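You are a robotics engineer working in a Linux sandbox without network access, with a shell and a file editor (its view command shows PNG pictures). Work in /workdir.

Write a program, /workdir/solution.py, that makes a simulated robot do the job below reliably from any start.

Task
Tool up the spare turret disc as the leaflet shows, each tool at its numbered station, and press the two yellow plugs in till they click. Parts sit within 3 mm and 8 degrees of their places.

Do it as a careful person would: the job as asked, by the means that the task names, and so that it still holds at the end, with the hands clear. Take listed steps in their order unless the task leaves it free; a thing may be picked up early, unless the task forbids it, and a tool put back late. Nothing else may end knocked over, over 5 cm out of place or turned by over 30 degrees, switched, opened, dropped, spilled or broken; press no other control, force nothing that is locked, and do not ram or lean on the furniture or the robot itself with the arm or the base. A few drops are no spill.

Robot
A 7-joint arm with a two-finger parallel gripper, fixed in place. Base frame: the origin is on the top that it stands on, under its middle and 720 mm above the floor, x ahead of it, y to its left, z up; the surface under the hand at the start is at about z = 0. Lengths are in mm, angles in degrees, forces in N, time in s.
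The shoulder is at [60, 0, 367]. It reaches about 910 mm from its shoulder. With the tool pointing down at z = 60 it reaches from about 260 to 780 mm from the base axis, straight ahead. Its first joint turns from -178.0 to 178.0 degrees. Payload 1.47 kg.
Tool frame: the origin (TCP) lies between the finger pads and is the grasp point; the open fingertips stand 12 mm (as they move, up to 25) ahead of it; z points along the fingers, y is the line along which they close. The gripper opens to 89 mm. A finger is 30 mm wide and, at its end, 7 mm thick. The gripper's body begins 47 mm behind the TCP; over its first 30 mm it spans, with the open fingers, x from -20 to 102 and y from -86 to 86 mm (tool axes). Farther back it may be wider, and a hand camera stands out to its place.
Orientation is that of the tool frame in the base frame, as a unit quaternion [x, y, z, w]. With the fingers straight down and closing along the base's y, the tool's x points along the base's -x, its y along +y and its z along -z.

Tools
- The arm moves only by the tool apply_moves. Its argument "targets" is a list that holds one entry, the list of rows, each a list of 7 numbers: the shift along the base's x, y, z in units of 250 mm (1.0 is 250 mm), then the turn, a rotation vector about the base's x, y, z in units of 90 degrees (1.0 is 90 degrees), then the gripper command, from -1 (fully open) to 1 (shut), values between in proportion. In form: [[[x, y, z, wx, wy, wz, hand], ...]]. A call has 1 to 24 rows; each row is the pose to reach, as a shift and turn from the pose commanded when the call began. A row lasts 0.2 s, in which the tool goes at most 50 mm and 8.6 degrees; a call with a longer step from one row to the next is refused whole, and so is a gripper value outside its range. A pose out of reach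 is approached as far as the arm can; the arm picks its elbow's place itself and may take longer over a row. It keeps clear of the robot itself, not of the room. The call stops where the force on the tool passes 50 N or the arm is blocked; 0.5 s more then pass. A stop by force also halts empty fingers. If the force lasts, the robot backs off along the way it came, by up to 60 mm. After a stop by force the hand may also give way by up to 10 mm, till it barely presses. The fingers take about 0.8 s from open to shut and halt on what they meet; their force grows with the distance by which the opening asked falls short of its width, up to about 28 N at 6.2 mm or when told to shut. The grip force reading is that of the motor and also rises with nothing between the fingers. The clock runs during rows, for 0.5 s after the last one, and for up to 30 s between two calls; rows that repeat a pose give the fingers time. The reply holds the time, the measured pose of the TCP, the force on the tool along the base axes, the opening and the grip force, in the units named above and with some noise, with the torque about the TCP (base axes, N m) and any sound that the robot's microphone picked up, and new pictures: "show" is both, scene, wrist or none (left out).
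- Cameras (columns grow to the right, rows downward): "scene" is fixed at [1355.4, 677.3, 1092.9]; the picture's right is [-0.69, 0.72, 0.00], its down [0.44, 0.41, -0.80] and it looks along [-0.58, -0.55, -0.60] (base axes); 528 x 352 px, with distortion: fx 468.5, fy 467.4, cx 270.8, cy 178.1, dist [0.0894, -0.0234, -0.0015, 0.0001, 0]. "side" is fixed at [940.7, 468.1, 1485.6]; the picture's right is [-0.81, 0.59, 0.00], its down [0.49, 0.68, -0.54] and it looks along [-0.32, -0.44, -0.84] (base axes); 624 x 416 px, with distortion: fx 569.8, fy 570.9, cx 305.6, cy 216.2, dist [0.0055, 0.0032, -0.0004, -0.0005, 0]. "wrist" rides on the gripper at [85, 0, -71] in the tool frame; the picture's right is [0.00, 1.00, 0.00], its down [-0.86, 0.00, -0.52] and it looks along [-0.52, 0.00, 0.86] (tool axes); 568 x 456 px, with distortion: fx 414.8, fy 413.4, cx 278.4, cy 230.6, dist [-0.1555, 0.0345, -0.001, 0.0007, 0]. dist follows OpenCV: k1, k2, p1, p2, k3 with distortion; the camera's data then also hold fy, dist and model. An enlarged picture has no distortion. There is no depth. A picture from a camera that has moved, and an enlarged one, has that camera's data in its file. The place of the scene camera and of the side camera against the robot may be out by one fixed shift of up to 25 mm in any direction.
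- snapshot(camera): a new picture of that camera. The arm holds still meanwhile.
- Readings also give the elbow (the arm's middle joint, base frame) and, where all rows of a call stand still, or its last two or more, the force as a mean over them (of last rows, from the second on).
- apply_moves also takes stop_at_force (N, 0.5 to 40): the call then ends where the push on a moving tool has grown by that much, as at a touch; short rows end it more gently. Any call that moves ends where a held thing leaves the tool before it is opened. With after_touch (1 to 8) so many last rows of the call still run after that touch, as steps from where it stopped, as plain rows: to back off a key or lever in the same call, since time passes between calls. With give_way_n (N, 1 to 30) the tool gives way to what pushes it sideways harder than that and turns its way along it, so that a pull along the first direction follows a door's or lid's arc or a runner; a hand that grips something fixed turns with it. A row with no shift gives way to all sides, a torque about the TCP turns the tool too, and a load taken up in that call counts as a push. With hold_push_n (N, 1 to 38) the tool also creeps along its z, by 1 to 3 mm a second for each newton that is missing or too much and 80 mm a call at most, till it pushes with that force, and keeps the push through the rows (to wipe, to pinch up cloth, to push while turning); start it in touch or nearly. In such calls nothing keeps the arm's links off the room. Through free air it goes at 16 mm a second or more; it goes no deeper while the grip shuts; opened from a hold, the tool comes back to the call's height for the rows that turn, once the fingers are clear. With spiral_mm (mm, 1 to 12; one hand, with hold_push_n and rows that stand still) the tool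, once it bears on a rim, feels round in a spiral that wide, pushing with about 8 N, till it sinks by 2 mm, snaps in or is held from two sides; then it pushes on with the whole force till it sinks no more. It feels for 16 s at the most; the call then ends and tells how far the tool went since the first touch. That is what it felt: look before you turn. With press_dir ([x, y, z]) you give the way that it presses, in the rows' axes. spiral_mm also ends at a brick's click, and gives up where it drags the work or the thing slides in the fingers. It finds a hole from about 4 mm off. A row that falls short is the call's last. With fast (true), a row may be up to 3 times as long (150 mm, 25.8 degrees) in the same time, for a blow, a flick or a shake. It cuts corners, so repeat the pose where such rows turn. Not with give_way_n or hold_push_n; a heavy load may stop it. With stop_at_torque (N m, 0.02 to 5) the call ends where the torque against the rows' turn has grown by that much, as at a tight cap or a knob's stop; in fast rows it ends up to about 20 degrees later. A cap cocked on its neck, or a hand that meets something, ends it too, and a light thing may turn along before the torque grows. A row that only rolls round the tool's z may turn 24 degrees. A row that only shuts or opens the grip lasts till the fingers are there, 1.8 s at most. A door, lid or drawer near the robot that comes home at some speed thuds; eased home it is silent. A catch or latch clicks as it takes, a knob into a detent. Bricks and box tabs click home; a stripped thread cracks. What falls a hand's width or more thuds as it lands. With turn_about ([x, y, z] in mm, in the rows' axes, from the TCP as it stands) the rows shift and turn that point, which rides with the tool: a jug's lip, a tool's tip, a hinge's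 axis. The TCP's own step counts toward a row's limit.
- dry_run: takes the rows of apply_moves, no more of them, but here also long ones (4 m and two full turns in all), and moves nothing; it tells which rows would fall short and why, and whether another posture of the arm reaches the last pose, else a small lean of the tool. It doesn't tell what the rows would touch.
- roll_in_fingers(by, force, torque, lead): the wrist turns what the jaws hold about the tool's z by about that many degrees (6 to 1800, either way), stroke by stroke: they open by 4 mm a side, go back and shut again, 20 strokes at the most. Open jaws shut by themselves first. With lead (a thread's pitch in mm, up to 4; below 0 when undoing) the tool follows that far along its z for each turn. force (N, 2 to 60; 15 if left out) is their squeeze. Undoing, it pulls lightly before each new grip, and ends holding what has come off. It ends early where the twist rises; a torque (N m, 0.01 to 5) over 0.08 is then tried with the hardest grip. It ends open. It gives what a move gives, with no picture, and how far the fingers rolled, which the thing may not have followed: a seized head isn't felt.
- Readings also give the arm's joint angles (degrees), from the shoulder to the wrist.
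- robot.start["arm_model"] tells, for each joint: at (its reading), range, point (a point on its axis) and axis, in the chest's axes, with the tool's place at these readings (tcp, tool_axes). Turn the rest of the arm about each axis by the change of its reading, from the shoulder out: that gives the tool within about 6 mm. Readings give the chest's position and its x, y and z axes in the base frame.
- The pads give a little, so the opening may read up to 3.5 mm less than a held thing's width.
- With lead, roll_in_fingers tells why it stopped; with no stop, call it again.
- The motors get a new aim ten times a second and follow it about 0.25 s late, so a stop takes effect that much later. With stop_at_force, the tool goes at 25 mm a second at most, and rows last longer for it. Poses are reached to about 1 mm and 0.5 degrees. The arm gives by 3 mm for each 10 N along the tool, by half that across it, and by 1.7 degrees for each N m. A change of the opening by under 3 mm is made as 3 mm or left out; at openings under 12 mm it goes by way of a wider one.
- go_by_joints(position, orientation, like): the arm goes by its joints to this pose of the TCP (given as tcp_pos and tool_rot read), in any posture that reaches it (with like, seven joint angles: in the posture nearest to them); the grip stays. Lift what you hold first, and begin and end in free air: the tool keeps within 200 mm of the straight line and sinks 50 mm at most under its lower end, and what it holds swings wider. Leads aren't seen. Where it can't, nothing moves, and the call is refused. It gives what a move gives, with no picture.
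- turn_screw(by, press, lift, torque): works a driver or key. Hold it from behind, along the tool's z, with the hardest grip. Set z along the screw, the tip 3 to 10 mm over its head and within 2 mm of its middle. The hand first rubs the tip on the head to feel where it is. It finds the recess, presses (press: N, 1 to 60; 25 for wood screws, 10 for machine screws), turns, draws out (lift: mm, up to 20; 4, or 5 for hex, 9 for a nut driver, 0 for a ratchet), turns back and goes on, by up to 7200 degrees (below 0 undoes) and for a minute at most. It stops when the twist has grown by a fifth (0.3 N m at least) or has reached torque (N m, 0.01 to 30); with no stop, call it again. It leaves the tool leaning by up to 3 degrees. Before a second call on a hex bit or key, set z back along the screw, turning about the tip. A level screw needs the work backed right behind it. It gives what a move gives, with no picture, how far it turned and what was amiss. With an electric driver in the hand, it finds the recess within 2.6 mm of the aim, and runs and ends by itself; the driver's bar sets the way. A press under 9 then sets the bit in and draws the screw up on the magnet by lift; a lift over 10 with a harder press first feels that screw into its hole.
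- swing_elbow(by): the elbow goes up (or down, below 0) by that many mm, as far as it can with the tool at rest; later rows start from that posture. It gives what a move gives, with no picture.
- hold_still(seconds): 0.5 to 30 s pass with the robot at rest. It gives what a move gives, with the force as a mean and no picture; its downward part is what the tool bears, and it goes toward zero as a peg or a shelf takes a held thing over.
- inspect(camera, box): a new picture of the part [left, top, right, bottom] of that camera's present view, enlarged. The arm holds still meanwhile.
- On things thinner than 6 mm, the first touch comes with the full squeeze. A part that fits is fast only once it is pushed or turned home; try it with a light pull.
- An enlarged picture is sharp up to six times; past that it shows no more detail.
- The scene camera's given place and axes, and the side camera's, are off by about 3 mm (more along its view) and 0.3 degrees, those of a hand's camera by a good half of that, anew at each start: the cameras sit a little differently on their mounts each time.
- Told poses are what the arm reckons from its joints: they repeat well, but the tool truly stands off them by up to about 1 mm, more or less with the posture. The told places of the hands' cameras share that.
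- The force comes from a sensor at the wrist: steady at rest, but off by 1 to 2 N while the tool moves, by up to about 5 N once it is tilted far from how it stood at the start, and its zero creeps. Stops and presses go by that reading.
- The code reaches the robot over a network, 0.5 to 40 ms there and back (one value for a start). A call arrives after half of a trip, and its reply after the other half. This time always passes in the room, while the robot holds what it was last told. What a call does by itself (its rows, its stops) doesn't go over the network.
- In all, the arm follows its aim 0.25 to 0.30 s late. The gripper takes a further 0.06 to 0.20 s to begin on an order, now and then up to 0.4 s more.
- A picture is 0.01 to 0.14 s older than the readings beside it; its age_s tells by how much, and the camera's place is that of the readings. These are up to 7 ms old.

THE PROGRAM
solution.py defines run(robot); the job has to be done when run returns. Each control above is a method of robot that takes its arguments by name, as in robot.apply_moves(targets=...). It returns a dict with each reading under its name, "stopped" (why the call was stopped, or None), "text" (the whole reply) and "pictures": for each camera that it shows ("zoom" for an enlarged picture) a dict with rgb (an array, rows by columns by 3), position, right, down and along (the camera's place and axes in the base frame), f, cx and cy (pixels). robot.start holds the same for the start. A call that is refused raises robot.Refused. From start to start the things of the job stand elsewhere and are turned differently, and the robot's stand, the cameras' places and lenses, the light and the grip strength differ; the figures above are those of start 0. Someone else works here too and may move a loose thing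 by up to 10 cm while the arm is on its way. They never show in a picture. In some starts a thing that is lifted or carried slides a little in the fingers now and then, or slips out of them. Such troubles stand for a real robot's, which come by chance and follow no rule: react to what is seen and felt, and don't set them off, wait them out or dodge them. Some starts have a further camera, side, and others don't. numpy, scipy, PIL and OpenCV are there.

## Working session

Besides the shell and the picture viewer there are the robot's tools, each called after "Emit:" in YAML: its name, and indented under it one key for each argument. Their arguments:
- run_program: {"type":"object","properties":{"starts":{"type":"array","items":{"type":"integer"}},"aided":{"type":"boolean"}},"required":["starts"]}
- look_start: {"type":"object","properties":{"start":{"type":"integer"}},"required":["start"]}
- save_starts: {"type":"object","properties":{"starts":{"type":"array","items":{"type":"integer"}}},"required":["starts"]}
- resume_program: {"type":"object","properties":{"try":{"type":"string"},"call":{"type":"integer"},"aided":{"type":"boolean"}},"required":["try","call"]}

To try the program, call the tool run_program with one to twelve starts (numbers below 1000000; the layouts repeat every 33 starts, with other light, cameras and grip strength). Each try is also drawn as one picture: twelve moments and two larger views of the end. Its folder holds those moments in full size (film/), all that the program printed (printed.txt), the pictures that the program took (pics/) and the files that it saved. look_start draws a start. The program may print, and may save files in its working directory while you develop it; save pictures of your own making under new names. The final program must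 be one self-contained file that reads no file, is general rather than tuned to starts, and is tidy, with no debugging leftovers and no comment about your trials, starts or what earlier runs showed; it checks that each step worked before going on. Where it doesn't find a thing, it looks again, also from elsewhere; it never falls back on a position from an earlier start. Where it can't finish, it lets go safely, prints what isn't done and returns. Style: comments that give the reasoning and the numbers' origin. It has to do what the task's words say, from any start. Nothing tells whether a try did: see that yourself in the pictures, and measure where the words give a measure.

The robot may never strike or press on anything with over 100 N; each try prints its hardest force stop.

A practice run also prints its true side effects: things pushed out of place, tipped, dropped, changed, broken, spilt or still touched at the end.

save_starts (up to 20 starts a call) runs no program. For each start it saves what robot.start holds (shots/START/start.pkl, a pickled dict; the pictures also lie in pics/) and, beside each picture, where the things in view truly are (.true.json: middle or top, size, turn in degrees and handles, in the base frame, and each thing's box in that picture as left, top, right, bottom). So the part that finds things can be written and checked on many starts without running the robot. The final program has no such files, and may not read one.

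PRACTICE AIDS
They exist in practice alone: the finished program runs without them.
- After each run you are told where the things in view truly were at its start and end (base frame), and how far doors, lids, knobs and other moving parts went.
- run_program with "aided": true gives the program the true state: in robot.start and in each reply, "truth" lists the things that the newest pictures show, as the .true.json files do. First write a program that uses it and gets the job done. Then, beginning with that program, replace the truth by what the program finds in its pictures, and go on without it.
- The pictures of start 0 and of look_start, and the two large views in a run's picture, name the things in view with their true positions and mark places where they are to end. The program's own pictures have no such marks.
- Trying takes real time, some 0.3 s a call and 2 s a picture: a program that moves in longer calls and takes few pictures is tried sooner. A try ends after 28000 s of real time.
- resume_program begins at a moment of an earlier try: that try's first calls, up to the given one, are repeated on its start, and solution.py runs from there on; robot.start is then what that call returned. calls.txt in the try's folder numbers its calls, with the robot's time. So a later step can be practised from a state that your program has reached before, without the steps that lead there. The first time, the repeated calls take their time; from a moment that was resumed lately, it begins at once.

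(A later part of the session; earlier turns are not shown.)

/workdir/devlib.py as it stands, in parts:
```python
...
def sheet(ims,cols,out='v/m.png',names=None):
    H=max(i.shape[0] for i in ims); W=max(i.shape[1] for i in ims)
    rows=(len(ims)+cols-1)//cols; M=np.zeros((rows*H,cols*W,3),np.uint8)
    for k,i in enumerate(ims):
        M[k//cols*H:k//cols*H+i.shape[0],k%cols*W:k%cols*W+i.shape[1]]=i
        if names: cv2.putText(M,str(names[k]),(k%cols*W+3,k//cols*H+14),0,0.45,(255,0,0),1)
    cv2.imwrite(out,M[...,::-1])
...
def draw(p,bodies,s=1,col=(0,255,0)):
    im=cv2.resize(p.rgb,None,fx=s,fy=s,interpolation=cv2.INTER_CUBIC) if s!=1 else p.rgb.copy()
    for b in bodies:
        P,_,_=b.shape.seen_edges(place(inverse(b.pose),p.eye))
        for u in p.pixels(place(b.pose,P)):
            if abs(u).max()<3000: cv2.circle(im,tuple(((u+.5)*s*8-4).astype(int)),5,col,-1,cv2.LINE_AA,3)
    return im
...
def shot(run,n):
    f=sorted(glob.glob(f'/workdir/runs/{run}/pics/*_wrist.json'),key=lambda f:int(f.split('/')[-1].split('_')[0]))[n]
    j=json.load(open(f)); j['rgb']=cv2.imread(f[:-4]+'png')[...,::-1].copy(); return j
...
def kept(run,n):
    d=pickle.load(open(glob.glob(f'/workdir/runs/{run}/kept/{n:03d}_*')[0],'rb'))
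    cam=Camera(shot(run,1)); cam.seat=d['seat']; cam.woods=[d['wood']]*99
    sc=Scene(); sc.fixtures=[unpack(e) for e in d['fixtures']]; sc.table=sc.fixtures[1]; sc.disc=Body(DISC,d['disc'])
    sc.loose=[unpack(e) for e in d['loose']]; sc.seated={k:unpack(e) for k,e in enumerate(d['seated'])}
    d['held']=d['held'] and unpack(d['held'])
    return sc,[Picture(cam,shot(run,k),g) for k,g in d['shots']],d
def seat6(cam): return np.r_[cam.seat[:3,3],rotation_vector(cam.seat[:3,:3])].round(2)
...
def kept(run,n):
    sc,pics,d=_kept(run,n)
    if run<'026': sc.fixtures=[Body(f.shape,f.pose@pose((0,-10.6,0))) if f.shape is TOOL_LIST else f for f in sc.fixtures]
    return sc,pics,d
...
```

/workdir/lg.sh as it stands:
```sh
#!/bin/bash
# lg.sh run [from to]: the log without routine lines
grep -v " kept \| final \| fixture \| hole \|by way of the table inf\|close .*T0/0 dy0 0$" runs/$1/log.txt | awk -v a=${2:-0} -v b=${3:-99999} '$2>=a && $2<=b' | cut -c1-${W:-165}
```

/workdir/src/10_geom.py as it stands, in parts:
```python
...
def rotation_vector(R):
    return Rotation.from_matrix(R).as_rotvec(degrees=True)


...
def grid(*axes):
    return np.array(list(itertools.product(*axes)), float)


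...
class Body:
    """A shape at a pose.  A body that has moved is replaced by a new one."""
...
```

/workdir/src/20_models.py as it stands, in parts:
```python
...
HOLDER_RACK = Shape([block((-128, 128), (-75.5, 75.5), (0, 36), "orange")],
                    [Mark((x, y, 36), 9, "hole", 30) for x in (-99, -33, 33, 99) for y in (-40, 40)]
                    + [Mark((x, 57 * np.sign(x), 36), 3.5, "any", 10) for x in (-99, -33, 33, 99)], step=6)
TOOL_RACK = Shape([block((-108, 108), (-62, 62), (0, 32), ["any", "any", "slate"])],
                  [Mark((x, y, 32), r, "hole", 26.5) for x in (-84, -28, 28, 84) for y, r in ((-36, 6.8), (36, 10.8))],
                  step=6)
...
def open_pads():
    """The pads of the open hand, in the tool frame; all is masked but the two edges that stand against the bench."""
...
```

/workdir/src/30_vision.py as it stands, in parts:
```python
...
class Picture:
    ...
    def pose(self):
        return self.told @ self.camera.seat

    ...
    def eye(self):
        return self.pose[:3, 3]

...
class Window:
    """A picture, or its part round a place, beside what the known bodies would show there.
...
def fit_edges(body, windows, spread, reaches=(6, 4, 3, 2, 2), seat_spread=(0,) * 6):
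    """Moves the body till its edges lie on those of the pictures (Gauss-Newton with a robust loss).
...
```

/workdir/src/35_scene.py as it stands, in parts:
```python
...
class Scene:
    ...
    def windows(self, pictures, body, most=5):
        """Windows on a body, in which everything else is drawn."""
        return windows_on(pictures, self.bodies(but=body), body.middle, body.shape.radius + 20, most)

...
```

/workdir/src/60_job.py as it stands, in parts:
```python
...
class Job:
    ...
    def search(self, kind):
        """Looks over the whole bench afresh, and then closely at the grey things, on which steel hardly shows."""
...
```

```bash
cd /workdir && cat devlib.py; ls runs/033_start59/kept | head -3; cat src/90_dev.py
```

```text
import pickle,time,glob,os,sys
for _f in sorted(glob.glob('/workdir/src/[1-9][05]_*.py')):
    exec(compile(open(_f).read(),_f,'exec'))
def sheet(ims,cols,out='v/m.png',names=None):
    H=max(i.shape[0] for i in ims); W=max(i.shape[1] for i in ims)
    rows=(len(ims)+cols-1)//cols; M=np.zeros((rows*H,cols*W,3),np.uint8)
    for k,i in enumerate(ims):
        M[k//cols*H:k//cols*H+i.shape[0],k%cols*W:k%cols*W+i.shape[1]]=i
        if names: cv2.putText(M,str(names[k]),(k%cols*W+3,k//cols*H+14),0,0.45,(255,0,0),1)
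    cv2.imwrite(out,M[...,::-1])
SH={'round':ROUND,'brass':SLEEVE,'spot':SPOT_DRILL,'twist':TWIST_DRILL,'countersink':COUNTERSINK,'thread':TAP,'square':SQUARE,'yellow':PLUG}
def load(run):
    L=pickle.load(open(f'/workdir/runs/{run}/log.pkl','rb')); cam=Camera(L[0]['pic'])
    P={e['tag']:Picture(cam,e['pic'],e['state']['finger_gap']) for e in L}
    th={(t['name'],tuple(t['centre'])):t for e in L for t in e['truth'] or []}
    return cam,P,list(th.values())
def true_bodies(th):
    c=lambda n:np.array([t['centre'] for t in th if n in t['name']])
    yaw=[t['yaw'] for t in th if 'twist' in t['name']][0]+180; R=turn(Z,yaw)
    D=(c('twist')[0]+R@[181,6,0])*[1,1,0]
    B=[Body(Shape([block((-550,550),(-460,260),(-30,0),'wood')]),pose(D,R)),Body(MOUNT,np.eye(4)),Body(DISC,pose(D,R@turn(Z,90))),Body(HOLDER_RACK,pose(D+R@[285,30,0],R)),Body(TOOL_RACK,pose(D+R@[-265,30,0],R)),Body(TOOL_LIST,pose(D+R@[-230,-370,0],R))]
    for t in th:
        if t['name']=='leaflet':
            Q=turn(Z,t['yaw']+180); B.append(Body(LEAFLET,pose(np.array(t['centre'])*[1,1,0]+Q@[0,96.5,0],Q)))
        elif t['tilt'] in (0,180):
            S=SH[t['name'].split()[0]]; Q=turn(Z,t['yaw'])@turn(X,t['tilt']); B.append(Body(S,pose(t['centre']-Q@S.middle,Q)))
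    return B
def draw(p,bodies,s=1,col=(0,255,0)):
    im=cv2.resize(p.rgb,None,fx=s,fy=s,interpolation=cv2.INTER_CUBIC) if s!=1 else p.rgb.copy()
    for b in bodies:
        P,_,_=b.shape.seen_edges(place(inverse(b.pose),p.eye))
        for u in p.pixels(place(b.pose,P)):
            if abs(u).max()<3000: cv2.circle(im,tuple(((u+.5)*s*8-4).astype(int)),5,col,-1,cv2.LINE_AA,3)
    return im
fmt=_fmt; np.set_printoptions(suppress=True,linewidth=200)
import json
def shot(run,n):
    f=sorted(glob.glob(f'/workdir/runs/{run}/pics/*_wrist.json'),key=lambda f:int(f.split('/')[-1].split('_')[0]))[n]
    j=json.load(open(f)); j['rgb']=cv2.imread(f[:-4]+'png')[...,::-1].copy(); return j
def unpack(e):
    if isinstance(e[0],str): return Body(SHAPES[e[0]],e[1])
    l,w,_=e[0]; return Body(Shape([block((-l,l),(-w,w),(-30,0),'wood')]),e[1])
def kept(run,n):
    d=pickle.load(open(glob.glob(f'/workdir/runs/{run}/kept/{n:03d}_*')[0],'rb'))
    cam=Camera(shot(run,1)); cam.seat=d['seat']; cam.woods=[d['wood']]*99
    sc=Scene(); sc.fixtures=[unpack(e) for e in d['fixtures']]; sc.table=sc.fixtures[1]; sc.disc=Body(DISC,d['disc'])
    sc.loose=[unpack(e) for e in d['loose']]; sc.seated={k:unpack(e) for k,e in enumerate(d['seated'])}
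    d['held']=d['held'] and unpack(d['held'])
    return sc,[Picture(cam,shot(run,k),g) for k,g in d['shots']],d
def seat6(cam): return np.r_[cam.seat[:3,3],rotation_vector(cam.seat[:3,:3])].round(2)
def crop(p,at,r=60,size=300,im=None):
    at=np.array(at,float); u=p.pixels(at); s=414*r/norm(at-p.eye)
    if not(0<u[0]<568 and 0<u[1]<456): return None
    im=p.rgb if im is None else im; k=im.shape[0]/456; u=(u+.5)*k; s*=k
    return cv2.warpAffine(im,np.array([[size/2/s,0,size/2-u[0]*size/2/s],[0,size/2/s,size/2-u[1]*size/2/s]]),(size,size),flags=cv2.INTER_CUBIC)
def crops(pics,at,r=60,size=300,B=None): return [i for i in (crop(p,at,r,size,draw(p,B,3) if B else None) for p in pics) if i is not None]
def offline_job(sc,start):
    class A: pass
    j=Job.__new__(Job); j.scene=sc; j.arm=A(); j.arm.held=None; j.arm.kinematics=Kinematics(pickle.load(open(f'/workdir/shots/{start}/start.pkl','rb'))); j.setbacks=[]; j.random=np.random.default_rng(0); j.pressed=set()
    return j
_kept=kept
def kept(run,n):
    sc,pics,d=_kept(run,n)
    if run<'026': sc.fixtures=[Body(f.shape,f.pose@pose((0,-10.6,0))) if f.shape is TOOL_LIST else f for f in sc.fixtures]
    return sc,pics,d
_kept2=kept
def kept(run,n):
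    sc,pics,d=_kept2(run,n)
    if run=='025_start32': pics[0].camera.seat=pose((-2.69,0.61,1.94),turn(np.array([.2,.08,0])))
    return sc,pics,d
001_survey.pkl
002_close.pkl
003_hover.pkl


# ---- development recorder (not in the final program)
import pickle, time, traceback, os
WATCHDOG = 2200; _LOG = None; _STATE = dict(t=0, truth={}, n=0, calls=0, t0=time.time())
SH = {'round': ROUND, 'brass': SLEEVE, 'spot': SPOT_DRILL, 'twist': TWIST_DRILL, 'countersink': COUNTERSINK, 'thread': TAP, 'square': SQUARE, 'yellow': PLUG}
SHAPES = dict(MOUNT=MOUNT, DISC=DISC, HOLDER_RACK=HOLDER_RACK, TOOL_RACK=TOOL_RACK, LEAFLET=LEAFLET, TOOL_LIST=TOOL_LIST, **{k.name: k for k in KINDS})
def _fmt(a):
    if isinstance(a, np.ndarray): return '[' + ' '.join(('%.0f' if a.size == 7 else '%.1f') % v for v in a.ravel()) + ']'
    if isinstance(a, (float, np.floating)): return '%.2f' % a
    if isinstance(a, tuple): return '(' + ' '.join(map(_fmt, a)) + ')'
    return str(a)
def note(*args):
    if _LOG: print('%3d %6.1f' % (_STATE['calls'], _STATE['t']), *map(_fmt, args), file=_LOG, flush=True)
def truth_near(T):
    th = [t for t in _STATE.get('last', []) if t['name'].split()[0] in SH and norm((np.array(t['centre']) - T[:3, 3])[:2]) < 30]
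    return ' '.join('%s%s y%d T%d' % (t['name'][:6], t['centre'], t['yaw'], t['tilt']) for t in th)
def truth_error(b):
    th = [t for t in _STATE.get('last', []) if SH.get(t['name'].split()[0]) is b.shape and norm(b.middle - t['centre']) < 30]
    return ' '.join('%s T%d/%d' % (_fmt(b.middle - t['centre']), angle_between(b.pose[:3, 2], Z), t['tilt']) for t in th)
def _pack(b):
    name = [k for k, v in SHAPES.items() if v is b.shape]
    return (name[0] if name else b.shape.corners.max(0), b.pose)
def keep(job, tag, pictures, about):
    if not _LOG: return
    sc = job.scene; _STATE['n'] += 1
    d = dict(tag=tag, about=about, seat=job.arm.camera.seat, wood=np.median(job.arm.camera.woods, axis=0), shots=[(p.number, p.gap) for p in pictures], fixtures=[_pack(b) for b in sc.fixtures], disc=sc.disc and sc.disc.pose,
             loose=[_pack(b) for b in sc.loose], seated=[_pack(b) for b in sc.seated.values()], held=job.arm.held and _pack(job.arm.held), truth=list(_STATE['truth'].values()), tool=job.arm.tool, joints=job.arm.joints, calls=_STATE['calls'])
    os.makedirs('kept', exist_ok=True); pickle.dump(d, open('kept/%03d_%s.pkl' % (_STATE['n'], tag), 'wb'))
    note('kept', _STATE['n'], tag, 'pics', [p.number for p in pictures])
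def compare(loose, th, allp=False):
    out = []; left = list(loose)
    for t in th:
        S = SH.get(t['name'].split()[0])
        if S is None: continue
        b = min(left, key=lambda b: norm(b.middle - t['centre']), default=None)
        if b is None or norm(b.middle - t['centre']) > 35: out.append('MISSING %s %s T%d' % (S.name, t['centre'], t['tilt'])); continue
        left.remove(b); tilt = angle_between(b.pose[:3, 2], Z); e = b.middle - t['centre']
        dy = 0 if S.turned or t['tilt'] > 20 else wrap(heading(b.pose[:3, 0]) - t['yaw'])
        if allp or b.shape is not S or norm(e) > 3.5 or abs(tilt - t['tilt']) > 9 or abs(dy) > 6:
            out.append('%s%s %s e%s T%d/%d dy%.0f %s' % ('' if b.shape is S else 'WRONG ' + b.shape.name + ' for ', S.name, np.int_(t['centre']), _fmt(e), tilt, t['tilt'], dy, _fmt(getattr(b, 'note', 0))))
    return out + ['EXTRA %s %s T%d %s' % (b.shape.name, _fmt(b.middle), angle_between(b.pose[:3, 2], Z), _fmt(getattr(b, 'note', 0))) for b in left]
def report(job, tag, about=np.zeros(3), reach=9999):
    sc = job.scene; near = lambda p: norm((p - about)[:2]) < reach
    B = [b for b in sc.loose + list(sc.seated.values()) if near(b.middle)]
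    for line in compare(B, [t for t in _STATE['truth'].values() if near(np.array(t['centre']))], reach < 999): note('   ', tag, line)
class _Recorder:
    def __init__(s, robot): s.r = robot; s.start = robot.start; s.Refused = robot.Refused
    def __getattr__(s, name):
        def call(**kw):
            if _STATE['t'] > WATCHDOG: raise SystemError('watchdog')
            r = getattr(s.r, name)(**kw); _STATE['calls'] += 1; _STATE['t'] = r.get('time', _STATE['t'])
            if r.get('truth') and r.get('pictures'):
                _STATE['last'] = r['truth']
                if _STATE.get('moved'): _STATE['truth'] = {}; _STATE['moved'] = False
                for t in r['truth']: _STATE['truth'][t['name'], tuple(np.int_(t['centre']) // 6)] = t
            if name == 'go_by_joints': print('%3d %6.1f' % (_STATE['calls'], _STATE['t']), 'joints', _fmt(np.array(kw['like'])), _fmt(np.array(r['joint angles'])), _fmt(np.array(r['tcp_pos']) - kw['position']), r['stopped'] or '', file=_STATE['moves'], flush=True)
            if name == 'apply_moves':
                opts = {k: v for k, v in kw.items() if k != 'targets'}; rows = np.array(kw['targets'][0])
                if rows[0, 6] > 0.99: _STATE['moved'] = True
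                extra = [l for l in r['text'].split('\n') if l.split(':')[0] not in ('time', 'tcp_pos', 'tool_rot', 'wrist_force', 'moment', 'finger_gap', 'grasp_force', 'joint angles', 'elbow', 'chest position', 'chest axes', 'mean force', "joints allow a turn about the tool's z of")]
                print('%3d %6.1f' % (_STATE['calls'], _STATE['t']), len(rows), _fmt(rows[-1, :3] * 250), _fmt(rows[-1, 3:6] * 90), opts or '', '->', r['tcp_pos'], r['wrist_force'], r['finger_gap'], _fmt(np.array(r['joint angles'])), *extra, file=_STATE['moves'], flush=True)
                if extra and not (len(extra) == 1 and ('as much as was asked' in extra[0] or 'stops so far' in extra[0])): note('  ..', *extra)
            return r
        return call
_look = Arm.look
def _look_dev(self):
    p = _look(self); _STATE['pics'] = p.number = _STATE.get('pics', 0) + 1; p.gap = self.gap
    return p
Arm.look = _look_dev
_run = run
def run(robot):
    global _LOG
    _LOG = open('log.txt', 'w'); _STATE['moves'] = open('moves.txt', 'w')
    try: _run(_Recorder(robot))
    except Exception:
        note('CRASH', traceback.format_exc()); print(traceback.format_exc()[-600:])
    import resource
    note('end: real', time.time() - _STATE['t0'], 'cpu', time.process_time(), 'MB', resource.getrusage(0).ru_maxrss // 1024)
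```

```bash
cd /workdir && cat > t41.py <<'EOF'
from devlib import *
import sys
run=sys.argv[1]
sc,pics,d=kept(run,1)
cam=pics[0].camera; print('used',seat6(cam)); used=cam.seat.copy()
pads=open_pads()
def from_pads(picture, seat):
    cam.seat = seat
    _, m, matches = fit_edges(Body(pads, picture.hand.pose), [Window(picture, [])], np.zeros(6),(16, 12, 8, 5, 3, 2), (3, 3, 6, 0, 0, 0))
    return matches, cam.seat
P=pics[:12][::2]+pics[12:]
starts = pose(grid((-3, 0, 3), (-2, 2), (-5, 0, 5)))
for p,s in zip(itertools.cycle(P),starts):
    m,S=from_pads(p,s); print(p.rgb.mean().round(),s[:3,3],round(m,1),S[:3,3].round(1))
cam.seat=used
ims=[draw(p,[Body(pads,p.hand.pose)],2)[500:] for p in P[:3]]
sheet(ims,1)
EOF
python3 t41.py 033_start59
```

```text
used [-0.84 -1.12  0.21 -0.06  0.1   0.02]
142.0 [-3. -2. -5.] 32.3 [-1.9 -2.3 -3.3]
134.0 [-3. -2.  0.] 32.1 [-1.6 -2.  -2.4]
128.0 [-3. -2.  5.] 31.7 [-0.6 -1.   0.1]
139.0 [-3.  2. -5.] 31.9 [-1.3 -1.7 -1.6]
132.0 [-3.  2.  0.] 29.1 [-0.5 -0.9  0.5]
154.0 [-3.  2.  5.] 33.9 [-0.6 -1.   0.1]
150.0 [ 0. -2. -5.] 55.3 [-0.6 -1.   0.2]
119.0 [ 0. -2.  0.] 56.7 [-0.6 -1.   0.2]
141.0 [ 0. -2.  5.] 58.0 [-0.6 -1.   0.2]
142.0 [ 0.  2. -5.] 56.2 [-0.6 -1.   0.2]
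134.0 [0. 2. 0.] 58.6 [-0.6 -1.   0.2]
128.0 [0. 2. 5.] 58.8 [-0.6 -1.   0.1]
139.0 [ 3. -2. -5.] 30.1 [ 1.4 -3.1 -5.4]
132.0 [ 3. -2.  0.] 29.6 [ 0.6 -2.2 -3.2]
154.0 [ 3. -2.  5.] 29.9 [-0.3 -1.3 -0.8]
150.0 [ 3.  2. -5.] 27.8 [ 0.5 -2.  -2.9]
119.0 [3. 2. 0.] 27.9 [-0.4 -1.2 -0.4]
141.0 [3. 2. 5.] 25.0 [1.7 1.3 6.5]
```

View /workdir/v/m.png

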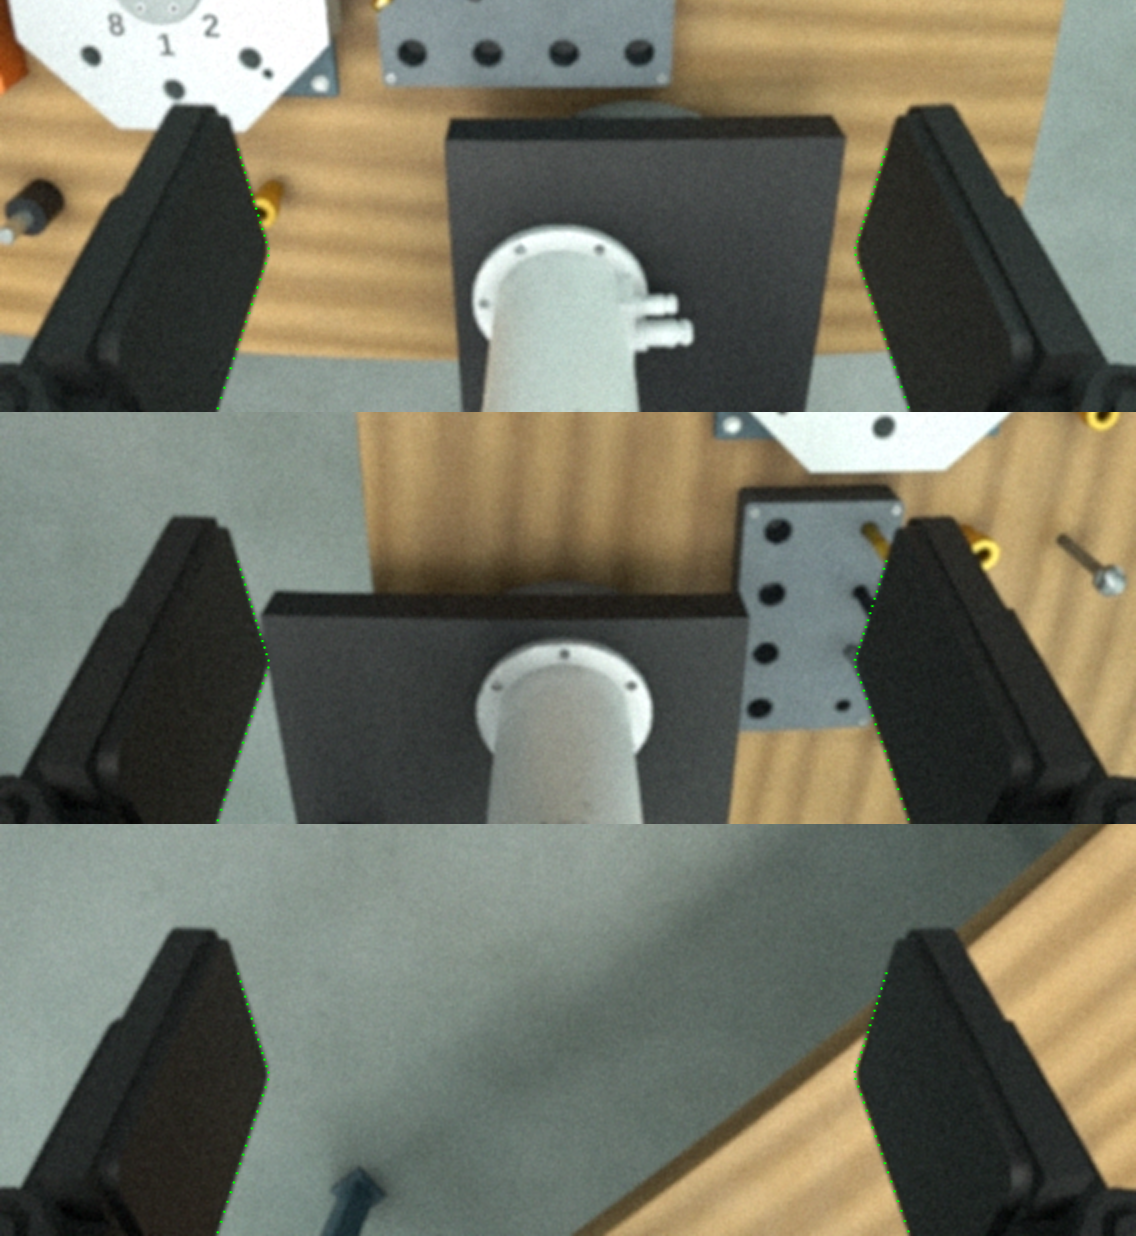

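```bash
cd /workdir && grep -h "pressed" runs/033_start59/log.txt runs/033_start55/log.txt; cat > t42.py <<'EOF'
from devlib import *
import sys
run=sys.argv[1]
sc,pics,d=kept(run,1)
cam=pics[0].camera; print('used',seat6(cam)); used=cam.seat.copy()
close=pics[12:]
sc2,_,d2=kept(run,2)
disc=sc2.disc
print(disc.pose[:3,3])
for name,P in (('close',close),('survey',pics[:12])):
    cam.seat=used.copy()
    W=sc2.windows(P,disc)
    b,m,n=fit_edges(disc,W,(5,5,5,0,0,2),(6,4,3,2,2)); print(name,'free z',b.pose[:3,3].round(2),round(m,2),round(n))
    b,m,n=fit_edges(disc,W,(5,5,5,1,1,2),(6,4,3,2,2)); print(name,'free tilt',b.pose[:3,3].round(2),rotation_vector(b.pose[:3,:3]@disc.pose[:3,:3].T).round(2),round(m,2),round(n))
for p in close:
    W=sc2.windows([p],disc)
    b,m,n=fit_edges(disc,W,(5,5,5,0,0,2),(6,4,3,2,2)); print('single',b.pose[:3,3].round(2),round(m,2),round(n), p.eye.round())
for f in sc2.fixtures:
    if f.shape in (HOLDER_RACK,TOOL_RACK):
        W=sc2.windows(pics,f)
        b,m,n=fit_edges(f,W,(5,5,5,0,0,2),(6,4,3,2,2)); print('rack',b.pose[:3,3].round(2),round(m,2),round(n))
print(shot(run,1).keys()); print({k:v for k,v in shot(run,1).items() if k!='rgb'})
EOF
python3 t42.py 033_start59; python3 t42.py 033_start55
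```

```text
 60  134.5 pressed 1.94 1
 61  136.7 pressed 1.94 1
 62  138.8 pressed 1.94 1
 92  178.0 pressed 1.84 1
 93  180.1 pressed 1.74 1
 94  182.2 pressed 1.74 1
 91  184.2 pressed -0.26 1
124  240.5 pressed -0.26 1
used [-0.84 -1.12  0.21 -0.06  0.1   0.02]
[ 351.7815031 -231.4585391    0.       ]
close free z [ 351.8  -231.44    0.22] 0.58 581
close free tilt [ 351.9  -231.56    0.2 ] [-0.21 -0.23  0.03] 0.6 596
survey free z [ 352.3  -231.29   -0.54] 0.63 1081
survey free tilt [ 352.46 -231.55   -0.6 ] [-0.36 -0.25  0.07] 0.63 1076
single [ 351.23 -231.91   -0.27] 0.91 299 [ 272. -263.  320.]
single [ 351.82 -230.72    0.66] 0.81 272 [ 420. -284.  321.]
single [ 352.43 -231.43    0.94] 0.92 306 [ 364. -145.  320.]
rack [ 637.47 -200.77   -0.07] 0.68 678
rack [  86.48 -201.07   -0.62] 0.53 483
dict_keys(['position', 'right', 'down', 'along', 'f', 'cx', 'cy', 'fy', 'dist', 'model', 'age_s', 'rgb'])
{'position': [59.7, -400.3, 599.9], 'right': [-1.0, 0.0022, -0.0044], 'down': [0.0009, 0.9607, 0.2776], 'along': [0.0049, 0.2776, -0.9607], 'f': 414.8, 'cx': 278.4, 'cy': 230.6, 'fy': 413.4, 'dist': [-0.1555, 0.0345, -0.001, 0.0007, 0], 'model': 'radial', 'age_s': 0.112}
used [-1.01  0.5  -4.38  0.19  0.02  0.04]
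[ 299.76896303 -230.52175312    0.        ]
close free z [ 299.77 -230.52   -1.49] 0.86 865
close free tilt [ 299.78 -230.52   -1.49] [ 0.   -0.04  0.  ] 0.86 863
survey free z [ 300.34 -231.32   -2.09] 0.76 1290
survey free tilt [ 300.34 -231.57   -2.17] [-0.35 -0.03 -0.08] 0.75 1276
single [ 299.86 -230.5    -1.42] 0.86 293 [ 215. -255.  324.]
single [ 299.75 -230.59   -1.5 ] 0.86 284 [ 362. -290.  326.]
single [ 299.72 -230.48   -1.57] 0.87 295 [ 318. -145.  324.]
rack [ 585.81 -200.98   -1.36] 0.82 886
rack [  34.8  -201.56   -1.42] 0.75 623
dict_keys(['position', 'right', 'down', 'along', 'f', 'cx', 'cy', 'fy', 'dist', 'model', 'age_s', 'rgb'])
{'position': [59.4, -400.2, 600.1], 'right': [-1.0, -0.0039, -0.0022], 'down': [-0.0044, 0.9603, 0.2788], 'along': [0.0011, 0.2788, -0.9603], 'f': 414.8, 'cx': 278.4, 'cy': 230.6, 'fy': 413.4, 'dist': [-0.1555, 0.0345, -0.001, 0.0007, 0], 'model': 'radial', 'age_s': 0.023}
```

```bash
cd /workdir && cat > t40.py <<'EOF'
import glob,re,numpy as np
R=[]
for d in sorted(glob.glob('runs/02[3-7]_*')+glob.glob('runs/03[0-3]_*')):
    try: L=open(d+'/log.txt').read().split('\n')
    except: continue
    E=[];P=[];z=None;left=[]
    for l in L:
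        m=re.search(r' close .* e\[(\S+) (\S+) (\S+)\] T\S+ dy\S+ \(',l)
        if m: 
            e=[float(x) for x in m.groups()]
            if max(map(abs,e))<8: E.append(e)
        m=re.search(r' disc z (\S+)',l)
        if m: z=float(m.group(1))
        m=re.search(r' pressed (\S+) 1',l)
        if m and abs(float(m.group(1)))<3: P.append(float(m.group(1)))
    if E and z is not None and P:
        R.append((z,np.median(P),np.median(np.array(E)[:,2]),d[5:]))
R.sort()
for r in R: print('%.1f %.1f %.1f %s'%r,end=' | ')
A=np.array([r[:3] for r in R]); print(); print(A.mean(0),A.std(0)); print(np.corrcoef(A.T))
EOF
python3 t40.py; cat src/35_scene.py
```

```text
-2.0 -0.2 0.0 023_start8 | -2.0 -0.5 0.2 023_start4 | -1.9 -0.7 -0.5 024_start24 | -1.8 -0.5 0.2 027_start41 | -1.8 -0.2 0.3 025_start29 | -1.8 -0.7 -0.1 024_start22 | -1.7 -0.3 -0.3 030_start54 | -1.7 -0.7 -0.6 023_start12 | -1.6 -0.5 -0.6 030_start53 | -1.6 -0.3 0.3 023_start11 | -1.5 -0.6 -0.3 024_start23 | -1.5 -0.4 -0.3 023_start6 | -1.5 -0.3 -0.1 027_start35 | -1.5 -0.2 0.2 030_start50 | -1.5 -0.0 0.2 027_start40 | -1.5 -0.3 0.0 033_start55 | -1.5 -0.1 0.3 024_start18 | -1.5 -0.0 -0.2 030_start55 | -1.5 0.1 -0.1 032_start55 | -1.4 -0.1 -0.1 025_start26 | -1.4 -0.2 0.2 024_start20 | -1.4 0.3 0.8 025_start28 | -1.4 -0.2 0.0 027_start42 | -1.3 -0.3 0.4 025_start0 | -1.3 -0.1 0.3 024_start17 | -1.3 -0.3 0.2 027_start43 | -1.3 -0.2 0.4 025_start13 | -1.3 0.2 0.2 027_start34 | -1.3 -0.2 -0.1 027_start37 | -1.2 -0.1 0.3 027_start39 | -1.2 -0.2 0.2 023_start9 | -1.2 0.0 -0.1 023_start2 | -1.2 -0.3 0.3 024_start19 | -1.1 -0.4 -0.5 030_start57 | -1.1 -0.4 -0.2 023_start3 | -1.1 0.0 0.3 030_start56 | -1.1 0.2 0.2 025_start27 | -1.1 -0.1 0.3 024_start16 | -1.1 -0.1 0.6 025_start30 | -1.0 0.5 1.2 025_start5 | -1.0 -0.1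 0.3 025_start25 | -1.0 0.1 0.3 027_start36 | -1.0 0.1 0.0 030_start51 | -1.0 -0.1 -0.1 024_start15 | -1.0 0.2 0.3 026_start65 | -1.0 0.0 0.4 030_start52 | -0.9 -0.1 0.3 025_start31 | -0.9 0.3 0.5 027_start38 | -0.9 0.3 0.7 023_start10 | -0.8 0.3 0.3 024_start21 | -0.8 0.4 0.9 027_start33 | -0.7 0.5 0.9 023_start7 | -0.6 0.3 0.6 032_start58 | 0.2 1.9 3.0 033_start59 | 1.2 0.3 0.7 025_start32 | 
[-1.22290909 -0.05363636  0.24090909] [0.49627951 0.39370669 0.52907216]
[[1.         0.69488743 0.60009086]
 [0.69488743 1.         0.87096562]
 [0.60009086 0.87096562 1.        ]]


# ----------------------------------------------------------------- the scene

def find_table(pictures):
    """The table as the rectangle round the largest stretch of wood at z = 0."""
    cells = cells_over((-1200, -1200), (1200, 1200), 10)
    votes = np.zeros(cells.shape[:2])
    for picture in pictures:
        window = Window(picture, [Body(MOUNT, np.eye(4))])
        index, shows = window.look_up(place(inverse(picture.pose), np.dstack([cells, 0 * votes])))
        wooden = likelihoods(window.colours())[PAINT["wood"]] > 3
        votes += shows * np.where(wooden[index], 1, -0.4)
    wood = cv2.morphologyEx((votes > 0).astype(np.uint8), cv2.MORPH_OPEN, np.ones((4, 4)))
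    count, labels, stats, _ = cv2.connectedComponentsWithStats(wood)
    if count < 2:
        return None
    top = np.isin(labels, 1 + np.flatnonzero(stats[1:, cv2.CC_STAT_AREA] > 0.15 * stats[1:, cv2.CC_STAT_AREA].max()))
    (x, y), (length, width), angle = cv2.minAreaRect(cells[top].astype(np.float32))
    length, width = length / 2 - 30, width / 2 - 30  # short of the edges, where the floor shows
    slab = block((-length, length), (-width, width), (-30, 0), "wood")
    return Body(Shape([slab]), pose((x, y, 0), turn(Z, angle)))


def find_fixture(shape, plan, cells, pictures, bodies):
    """A large thing that stands flat on the table, sought round the broadest patches of its paint in a plan.

    Returns it, or None, and the share of its edges that match.
    """
    unexplained = np.maximum(plan, 0) * (Relief(bodies, 12).under(cells) < 1)
    x, y, yaw = grid(range(-90, 91, 30), range(-90, 91, 30), range(0, 360, 15)).T
    shifts = pose(np.column_stack([x, y, 0 * x]), turn(Z, yaw)) @ pose(-shape.middle)
    found = [(0, None, 0)]
    for spot in peaks(cv2.GaussianBlur(unexplained, (0, 0), 5), cells, 0.15)[:3]:
        about = np.array([*spot, shape.middle[2]])
        for _ in range(3):  # a patch may be broadest at one end, so the search moves on with what it finds
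            windows, seeds = windows_on(pictures, bodies, about, shape.radius + 90), pose(about) @ shifts
            seeds = seeds[np.argsort(-evidence(shape, seeds, windows, 3)[0])[:10]]
            T, total, agreement = climb(shape, seeds, windows, (12, 12, 0, 0, 0, 6))
            if agreement < 0.2:
                break
            body, matched, _ = fit_edges(Body(shape, T), windows, (8, 8, 0, 0, 0, 4), (14, 10, 8, 6, 4, 3, 2))
            found.append((total * matched, body, matched))
            if norm(body.middle - about) < 40:
                break
            about = body.middle
    return max(found, key=lambda f: f[0])[1:]


def read_numbers(disc, pictures):
    """The disc turned so that its x axis points to station 1, and the lead of that reading over the next.

    The printed numbers are compared with drawn ones.  All stand upright for someone at station 1.
    """
    size, scale = 48, 0.5
    drawn = np.zeros((8, size, size), np.uint8)
    for k, digit in enumerate(drawn):
        cv2.putText(digit, str(k + 1), (10, 39), cv2.FONT_HERSHEY_SIMPLEX, 1.45, 255, 4)
    drawn = cv2.GaussianBlur(np.hstack(drawn).astype(np.float32), (0, 0), 2)
    patch = np.dstack([*(np.mgrid[:size, :size] - size / 2) * scale, np.zeros((size, size))])
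    spots = np.hstack([patch + on_disc(k, NUMBER_RADIUS) for k in range(1, 9)])
    turns = [disc.pose @ pose(rot=turn(Z, 45 * k)) for k in range(8)]
    agreement = []
    for T in turns:
        views = [picture.colours_at(place(T, spots))[..., 0] for picture in pictures]
        agreement.append(np.corrcoef(drawn.ravel(), -np.median(views, axis=0).ravel())[0, 1])
    return Body(DISC, turns[np.argmax(agreement)]), np.diff(np.sort(agreement))[-1]


def holes_of(bodies):
    """The middle of each deep hole's mouth."""
    return [place(body.pose, mark.at) for body in bodies for mark in body.shape.marks if mark.depth > 20]


def resting_poses(kind, spot, holes):
    """Groups of poses in which a part may lie round a spot: one for each way to rest, one for holes."""
    groups = []
    for rest in kind.rests:
        plain = kind.turned and abs(rest[2, 2]) > 0.99
        shifts = np.linspace(-10, 10, 7 if plain else 3)
        x, y, yaw = grid(shifts, shifts, [0] if plain else range(0, 360, 18)).T
        groups.append(pose(np.column_stack([x + spot[0], y + spot[1], 0 * x]), turn(Z, yaw) @ rest) @ pose(-kind.heart))
    return groups + [pose(mouth, turn(Z, np.arange(0, 360, 360 if kind.turned else 10))) for mouth in holes]


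def leaning_poses(kind, spot):
    """Poses of every slant round a spot, for a part that has fallen against something."""
    slants = turn(Z, heading(DIRECTIONS)) @ turn(Y, angle_between(DIRECTIONS, Z))
    x, y, roll = (grid((-9, 0, 9), (-9, 0, 9), [0]) if kind.turned else grid([0], [0], range(0, 360, 30))).T
    poses = pose(np.column_stack([x + spot[0], y + spot[1], 0 * x]), slants[:, None] @ turn(Z, roll))
    return poses.reshape(-1, 4, 4) @ pose(-kind.heart)


def can_stay(part, others):
    """Whether a part is inside nothing and has its weight over the places where it touches, give or take 5 mm."""
    points = place(part.pose, part.shape.shell)
    gaps = np.min([other.shape.distance(place(inverse(other.pose), points)) for other in others], axis=0)
    if part.pose[2, 2] > 0.9:  # it may stand in a hole, so it only must not float
        return gaps.min() < 6
    gaps[(gaps < 0) & (Relief(others, -2).under(points) < points[:, 2])] = 0  # in a hole
    touching = points[gaps < max(gaps.min(), 0) + 4, :2] - place(part.pose, part.shape.heart)[:2]
    return -5 < gaps.min() < 6 and (touching @ ring(1, 0)[:, :2].T).max(0).min() > -5


def sharpened(body, windows):
    """The part fitted to the pictures' edges, and the share that match.  One nearly on end is taken to be quite so."""
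    fitted, matched, _ = fit_edges(body, windows, (3, 3, 2, 4, 4, 5), (7, 5, 4, 3, 2))
    axis = fitted.pose[:3, 2]
    if abs(axis[2]) > np.cos(np.radians(3.5)):
        righting = np.concatenate([np.zeros(3), rotation_vector(swing(axis, Z * np.sign(axis[2])))])
        fitted = Body(body.shape, nudged(fitted.pose, fitted.middle, righting))
        fitted, matched, _ = fit_edges(fitted, windows, (2, 2, 1, 0, 0, 3), (3, 2, 2))
    sunk = -place(fitted.pose, body.shape.corners)[:, 2].min()
    if sunk > 1.5:  # into the table: it has slid along the line of sight
        fitted, matched, _ = fit_edges(Body(body.shape, raised(fitted.pose, sunk)), windows, (3, 3, 0, 0, 0, 3), (7, 5, 3, 2))
    return Body(body.shape, fitted.pose, body.agreement), matched


def shank_first(tool, windows):
    """A fallen drill or tap, turned end for end if need be: a shank looks the same all along, flutes do not."""
    def roughness(T):
        total = count = 0
        for window in windows:
            picture, axis = window.picture, T[:3, 2]
            aside = unit(np.cross(axis, picture.eye - T[:3, 3]))
            # A strip along the first third, short of the end face and of the outline.
            strip = T[:3, 3] + np.arange(8, 0.3 * tool.shape.length)[:, None, None] * axis + np.arange(-4, 5)[:, None] * aside
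            shows = window.look_up(place(inverse(picture.pose), strip))[1]
            both, colours = shows[3:] & shows[:-3], picture.colours_at(strip)
            total, count = total + norm(colours[3:] - colours[:-3])[both].sum(), count + both.sum()
        return total / count if count > 40 else np.nan

    other = Body(tool.shape, tool.pose @ pose(tool.shape.length * Z, turn(X, 180)), tool.agreement)
    note("rough", tool.shape.name, roughness(tool.pose), roughness(other.pose)) #dev
    return sharpened(other, windows)[0] if roughness(tool.pose) > 1.2 * roughness(other.pose) else tool


LOOK_ALIKES = {paint: paints for paints in (["brass", "yellow"], ["black", "steel"]) for paint in paints}


class Scene:
    """What is known of the bench: the fixtures, the loose parts, and the parts seated in the disc."""

    def __init__(self):
        self.fixtures, self.loose, self.seated = [Body(MOUNT, np.eye(4))], [], {}
        self.table = self.disc = None

    def firm(self):
        return [*self.fixtures, *[self.disc] * bool(self.disc), *self.seated.values()]

    def bodies(self, but=None):
        return [b for b in self.firm() + self.loose if b is not but]

    def unseated(self, paints):
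        """The kinds of these paints of which some may be loose."""
        seated = [body.shape for body in self.seated.values()]
        return [kind for kind in KINDS if kind.paint in paints and seated.count(kind) < kind.count]

    def windows(self, pictures, body, most=5):
        """Windows on a body, in which everything else is drawn."""
        return windows_on(pictures, self.bodies(but=body), body.middle, body.shape.radius + 20, most)

    def cells(self, step):
        corners = place(self.table.pose, self.table.shape.corners)
        return cells_over(corners.min(0) - 20, corners.max(0) + 20, step)

    def find_fixtures(self, pictures):
        """Looks for the table and the large things on it, and tells whether all were found."""
        self.fixtures, self.disc, self.table = self.fixtures[:1], None, find_table(pictures)
        if not self.table:
            return False
        self.fixtures.append(self.table)
        cells, wholes = self.cells(8), [Window(picture, self.fixtures) for picture in pictures]
        sought = [(DISC, "alu", 50), (HOLDER_RACK, "orange", 35), (TOOL_RACK, "slate", 35),
                  (LEAFLET, "paper", 110), (TOOL_LIST, "paper", 110)]
        sure = True
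        for shape, paint, height in sought:
            plan = plan_view(wholes, cells, [height], [paint])[0, 0]
            body, matched = find_fixture(shape, plan, cells, pictures, self.bodies())
            note("fixture", paint, matched, body and body.pose[:2, 3], body and heading(body.pose[:3, 0])) #dev
            sure &= matched > 0.25  # a right fit matches about half of the edges
            if shape is DISC:
                self.disc = body
            elif body:
                self.fixtures.append(body)
        return sure

    def refit_fixtures(self, pictures):
        for k, body in list(enumerate(self.fixtures))[2:]:
            self.fixtures[k] = fit_edges(body, self.windows(pictures, body), (3, 3, 0, 0, 0, 1))[0]

    def guesses(self, kinds, spot, windows, earlier):
        """The parts and poses that the colours at a spot speak for about equally, each with its evidence."""
        ground = Relief(self.firm(), -6)  # narrowed, so that a small error does not set a part on a hole's rim
        props = Relief(self.bodies())

        def settle(kind, poses):
            outside = np.vstack([kind.corners[::3], kind.skin[0][::4]])
            return raised(poses, -ground.room(place(poses, outside)))

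        def best_of(kind, poses, count):
            poses = settle(kind, poses)
            return poses[np.argsort(-merit(*evidence(kind, poses, windows, 3)))[:count]]

        def climbed(kind, seeds):
            T, total, agreement = climb(kind, seeds, windows, (3, 3, 0, 4, 4, 9), partial(settle, kind), kind.oddness)
            return total, Body(kind, T, agreement)

        def leading(found):
            return [(total, body) for total, body in found if total > max(0.8 * max(t for t, _ in found), 120)]

        found, holes = [], [mouth for mouth in holes_of(self.firm()) if norm(mouth[:2] - spot[:2]) < 25]
        for kind in kinds:
            seeds = [best_of(kind, group, 2) for group in resting_poses(kind, spot, holes)]
            seeds = np.vstack(seeds + ([earlier.pose[None]] if earlier and earlier.shape is kind else []))
            upright = seeds[:, 2, 2] > 0.9
            found += [climbed(kind, seeds[~upright]), climbed(kind, seeds[upright])]
            if holes:  # it may be stuck part of the way in, which is rare
                seeds = raised(found[-1][1].pose, (8, 16, 26, 38))
                T, total, agreement = climb(kind, seeds, windows, (3, 3, 4, 4, 4, 9))
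                found.append((0.85 * total, Body(kind, T, agreement)))
            if np.ptp(props.under(cells_over(spot - kind.radius, spot + kind.radius, 4))) > 5:
                found.append(climbed(kind, best_of(kind, leaning_poses(kind, spot), 6)))
        found = leading(found)
        return leading(found + [climbed(body.shape, best_of(body.shape, body.pose @ body.shape.twins, 5))
                                for _, body in found if body.pose[2, 2] < 0.9 or not body.shape.turned])

    def identify(self, kinds, spot, windows, earlier=None):
        """The part that best explains what is at a spot, by colours and edges; None if nothing does."""
        best, least, guesses = None, 0, self.guesses(kinds, spot, windows, earlier)
        if earlier:
            agreement, area = agreement_of(earlier, windows)
            guesses.append((agreement * area, Body(earlier.shape, earlier.pose, agreement)))
        for total, body in guesses:
            # Shadows and dark sides can pass for a lying part, hardly for an upright one.
            enough = 0.06 if body.pose[2, 2] > 0.98 else 0.2
            views = sum(evidence(body.shape, body.pose[None], [window])[0][0] > 15 for window in windows)
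            # Print is no part, and the boards' pale margins and ledges are no steel.
            on_board = Relief(self.fixtures[2:], 25 * (body.shape.paint == "steel")).under(body.middle) > 60
            if body.agreement > 1.4 * enough and (views > 1 or earlier) and not on_board:
                body, matched = sharpened(body, windows)
                body.note = total, body.agreement, matched #dev
                sure = matched > max(0.3, enough / body.agreement) and can_stay(body, self.bodies())
                if sure and total * (0.6 + matched) > least:
                    best, least = body, total * (0.6 + matched)
        if best and best.shape in (SPOT_DRILL, TAP, TWIST_DRILL) and best.pose[2, 2] < 0.9:
            return shank_first(best, windows)
        return best

    def find_parts(self, pictures, cells):
        """Adds the parts that these pictures show on a grid of places and that are not yet known.

        Plain paints come first; steel mirrors what is round it, so it is sought in what is left.
        """
        def likely(windows, cells):
            layers = plan_view(windows, cells, (10, 30, 50, 72), paints).max(0)
            return np.max([cv2.GaussianBlur(layer, (0, 0), 1.0) for layer in layers], axis=0)

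        for paints, rivals in ((["brass", "yellow"], []), (["black"], ["steel"]), (["steel"], [])):
            if not self.unseated(paints):
                continue
            wholes = (Window(picture, self.bodies(), cells=300) for picture in pictures)
            for spot in peaks(likely(wholes, cells), cells, 0.15)[:16]:
                windows = windows_on(pictures, self.bodies(), np.array([*spot, 40]), 95)
                if windows and likely(windows, cells_over(spot - 8, spot + 9, 4)).max() > 0.15:
                    body = self.identify(self.unseated(paints + rivals), spot, windows)
                    self.loose += [body] * bool(body)

    def revise(self, pictures, cells):
        """Brings what is known of a grid of places up to date with new pictures of it."""
        for earlier in [body for body in self.loose if norm(cells - body.middle[:2]).min() < 4]:
            windows = windows_on(pictures, self.bodies(but=earlier), earlier.middle, 85)
            if windows and agreement_of(earlier, windows)[1] > 250:
                self.loose.remove(earlier)
                body = self.identify(self.unseated(LOOK_ALIKES[earlier.shape.paint]), earlier.middle, windows, earlier)
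                self.loose += [body] * bool(body)
        self.find_parts(pictures, cells)
```

```bash
cd /workdir && W=200 ./lg.sh 033_start59 419 440; echo; W=200 ./lg.sh 033_start59 473 600 | grep -v kept; grep -n "TROUBLE" runs/033_start55/log.txt
```

```text
237  419.4 after True 0.84 1478.76 round [350.0, -320.0, 52.0] y121 T0
237  419.4 ==== round holder at station 1
241  425.9     close round holder [ 543 -438   32] e[2.0 -1.3 3.4] T0/0 dy0 (2646.44 0.74 0.54)
241  425.9 direct 0.83
241  425.9 grasp 40 [0.0 -0.0 58.3] lean 0.00 0.00 gap 58.00 58.00 short 0.14 [-42 57 0 76 0 47 -2] [-26 10 0 158 0 11 4]
243  428.9 hover [-0.4 0.0 0.0] 0.70 0.74 1716.89 round [543.0, -438.0, 32.0] y-161 T0
246  435.0 gap 0.00 [1.1 -0.0 -0.3]
247  436.4 TROUBLE the fingers did not get hold of the round holder
248  437.9 ==== round holder at station 1

274  473.6 claimed round holder at station 1
274  473.6 ==== round holder at station 7
278  483.8     close round holder [520  -7  32] e[1.8 -0.6 2.8] T180/180 dy0 (2660.21 0.81 0.76)
278  483.8 direct inf
278  483.8 by way of the table 2.10 4.77
278  483.8 grasp 40 [11.0 0.0 37.3] lean 52.50 37.50 gap 58.00 58.00 short 0.00 [56 66 -30 144 31 -49 50] [2 52 0 93 1 73 1]
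281  493.5 hover [-0.6 0.9 0.0] 0.69 0.86 1258.16 round [520.0, -7.0, 32.0] y-137 T180
284  499.5 gap 39.60 [-0.3 0.0 -0.1]
286  502.0   .. stopped in row 2: the held thing left the tool; the commanded pose is now the measured one
286  502.0 TROUBLE the round holder slipped out of the fingers
291  508.6     close round holder [494 -28  32] e[2.5 0.4 2.8] T180/180 dy0 (2502.72 0.78 0.64)
291  508.6 ==== round holder at station 7
299  523.4     close round holder [ 532 -361   20] e[2.2 -1.1 3.3] T89/90 dy0 (3191.03 0.81 0.63)
299  523.4 direct 3.35
299  523.4 grasp 40 [-10.1 -0.0 52.2] lean 22.43 67.50 gap 58.00 58.00 short 5.27 [-46 68 5 59 10 71 33] [-2 63 -11 80 -29 94 152]
301  529.9 hover [0.1 0.3 0.0] 0.71 0.87 1848.17 round [532.0, -361.0, 20.0] y-172 T90
304  535.9 gap 39.20 [-0.8 0.0 0.4]
309  543.3 held (0.66 (0.85 1520.28)) choice 0 1.00 moved [-0.3 -0.2 0.7] 0.77 ERR [1.0 0.6 0.6] T0/1
311  545.7 held (0.67 (0.90 1487.40)) choice 0 1.00 moved [-0.0 -0.0 0.0] 0.04 ERR [1.1 0.1 1.2] T0/0
312  547.1 aim [0.0 0.7] short 5.28 
313  550.4 left 3.87 round [440.0, -229.0, 91.0] y129 T0
316  553.1 after False 0.78 1257.25 round [440.0, -230.0, 52.0] y130 T0
320  559.9 claimed round holder at station 7
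320  559.9 ==== round holder at station 3
324  569.2     close round holder [494 -28  32] e[2.1 -0.0 2.7] T180/180 dy0 (2694.63 0.82 0.71)
324  569.2 direct inf
324  569.2 by way of the table 2.32 4.79
324  569.2 grasp 40 [-8.5 -0.0 35.8] lean 37.50 52.50 gap 58.00 58.00 short 0.00 [3 52 -3 92 -7 73 -10] [39 49 -18 113 -43 53 151]
326  579.1 hover [-0.3 0.8 0.0] 0.61 0.76 1838.38 round [494.0, -28.0, 32.0] y-138 T180
329  584.7 gap 40.00 [0.6 -0.0 -0.5]
333  591.5 held (0.63 (0.96 1694.44)) choice 0 1.00 moved [-0.0 0.1 -0.4] -1.12 ERR [1.8 1.1 1.3] T91/90
337  599.5 ==== round holder at station 3
19: 43   96.8 TROUBLE the sleeve slipped out of the fingers
```

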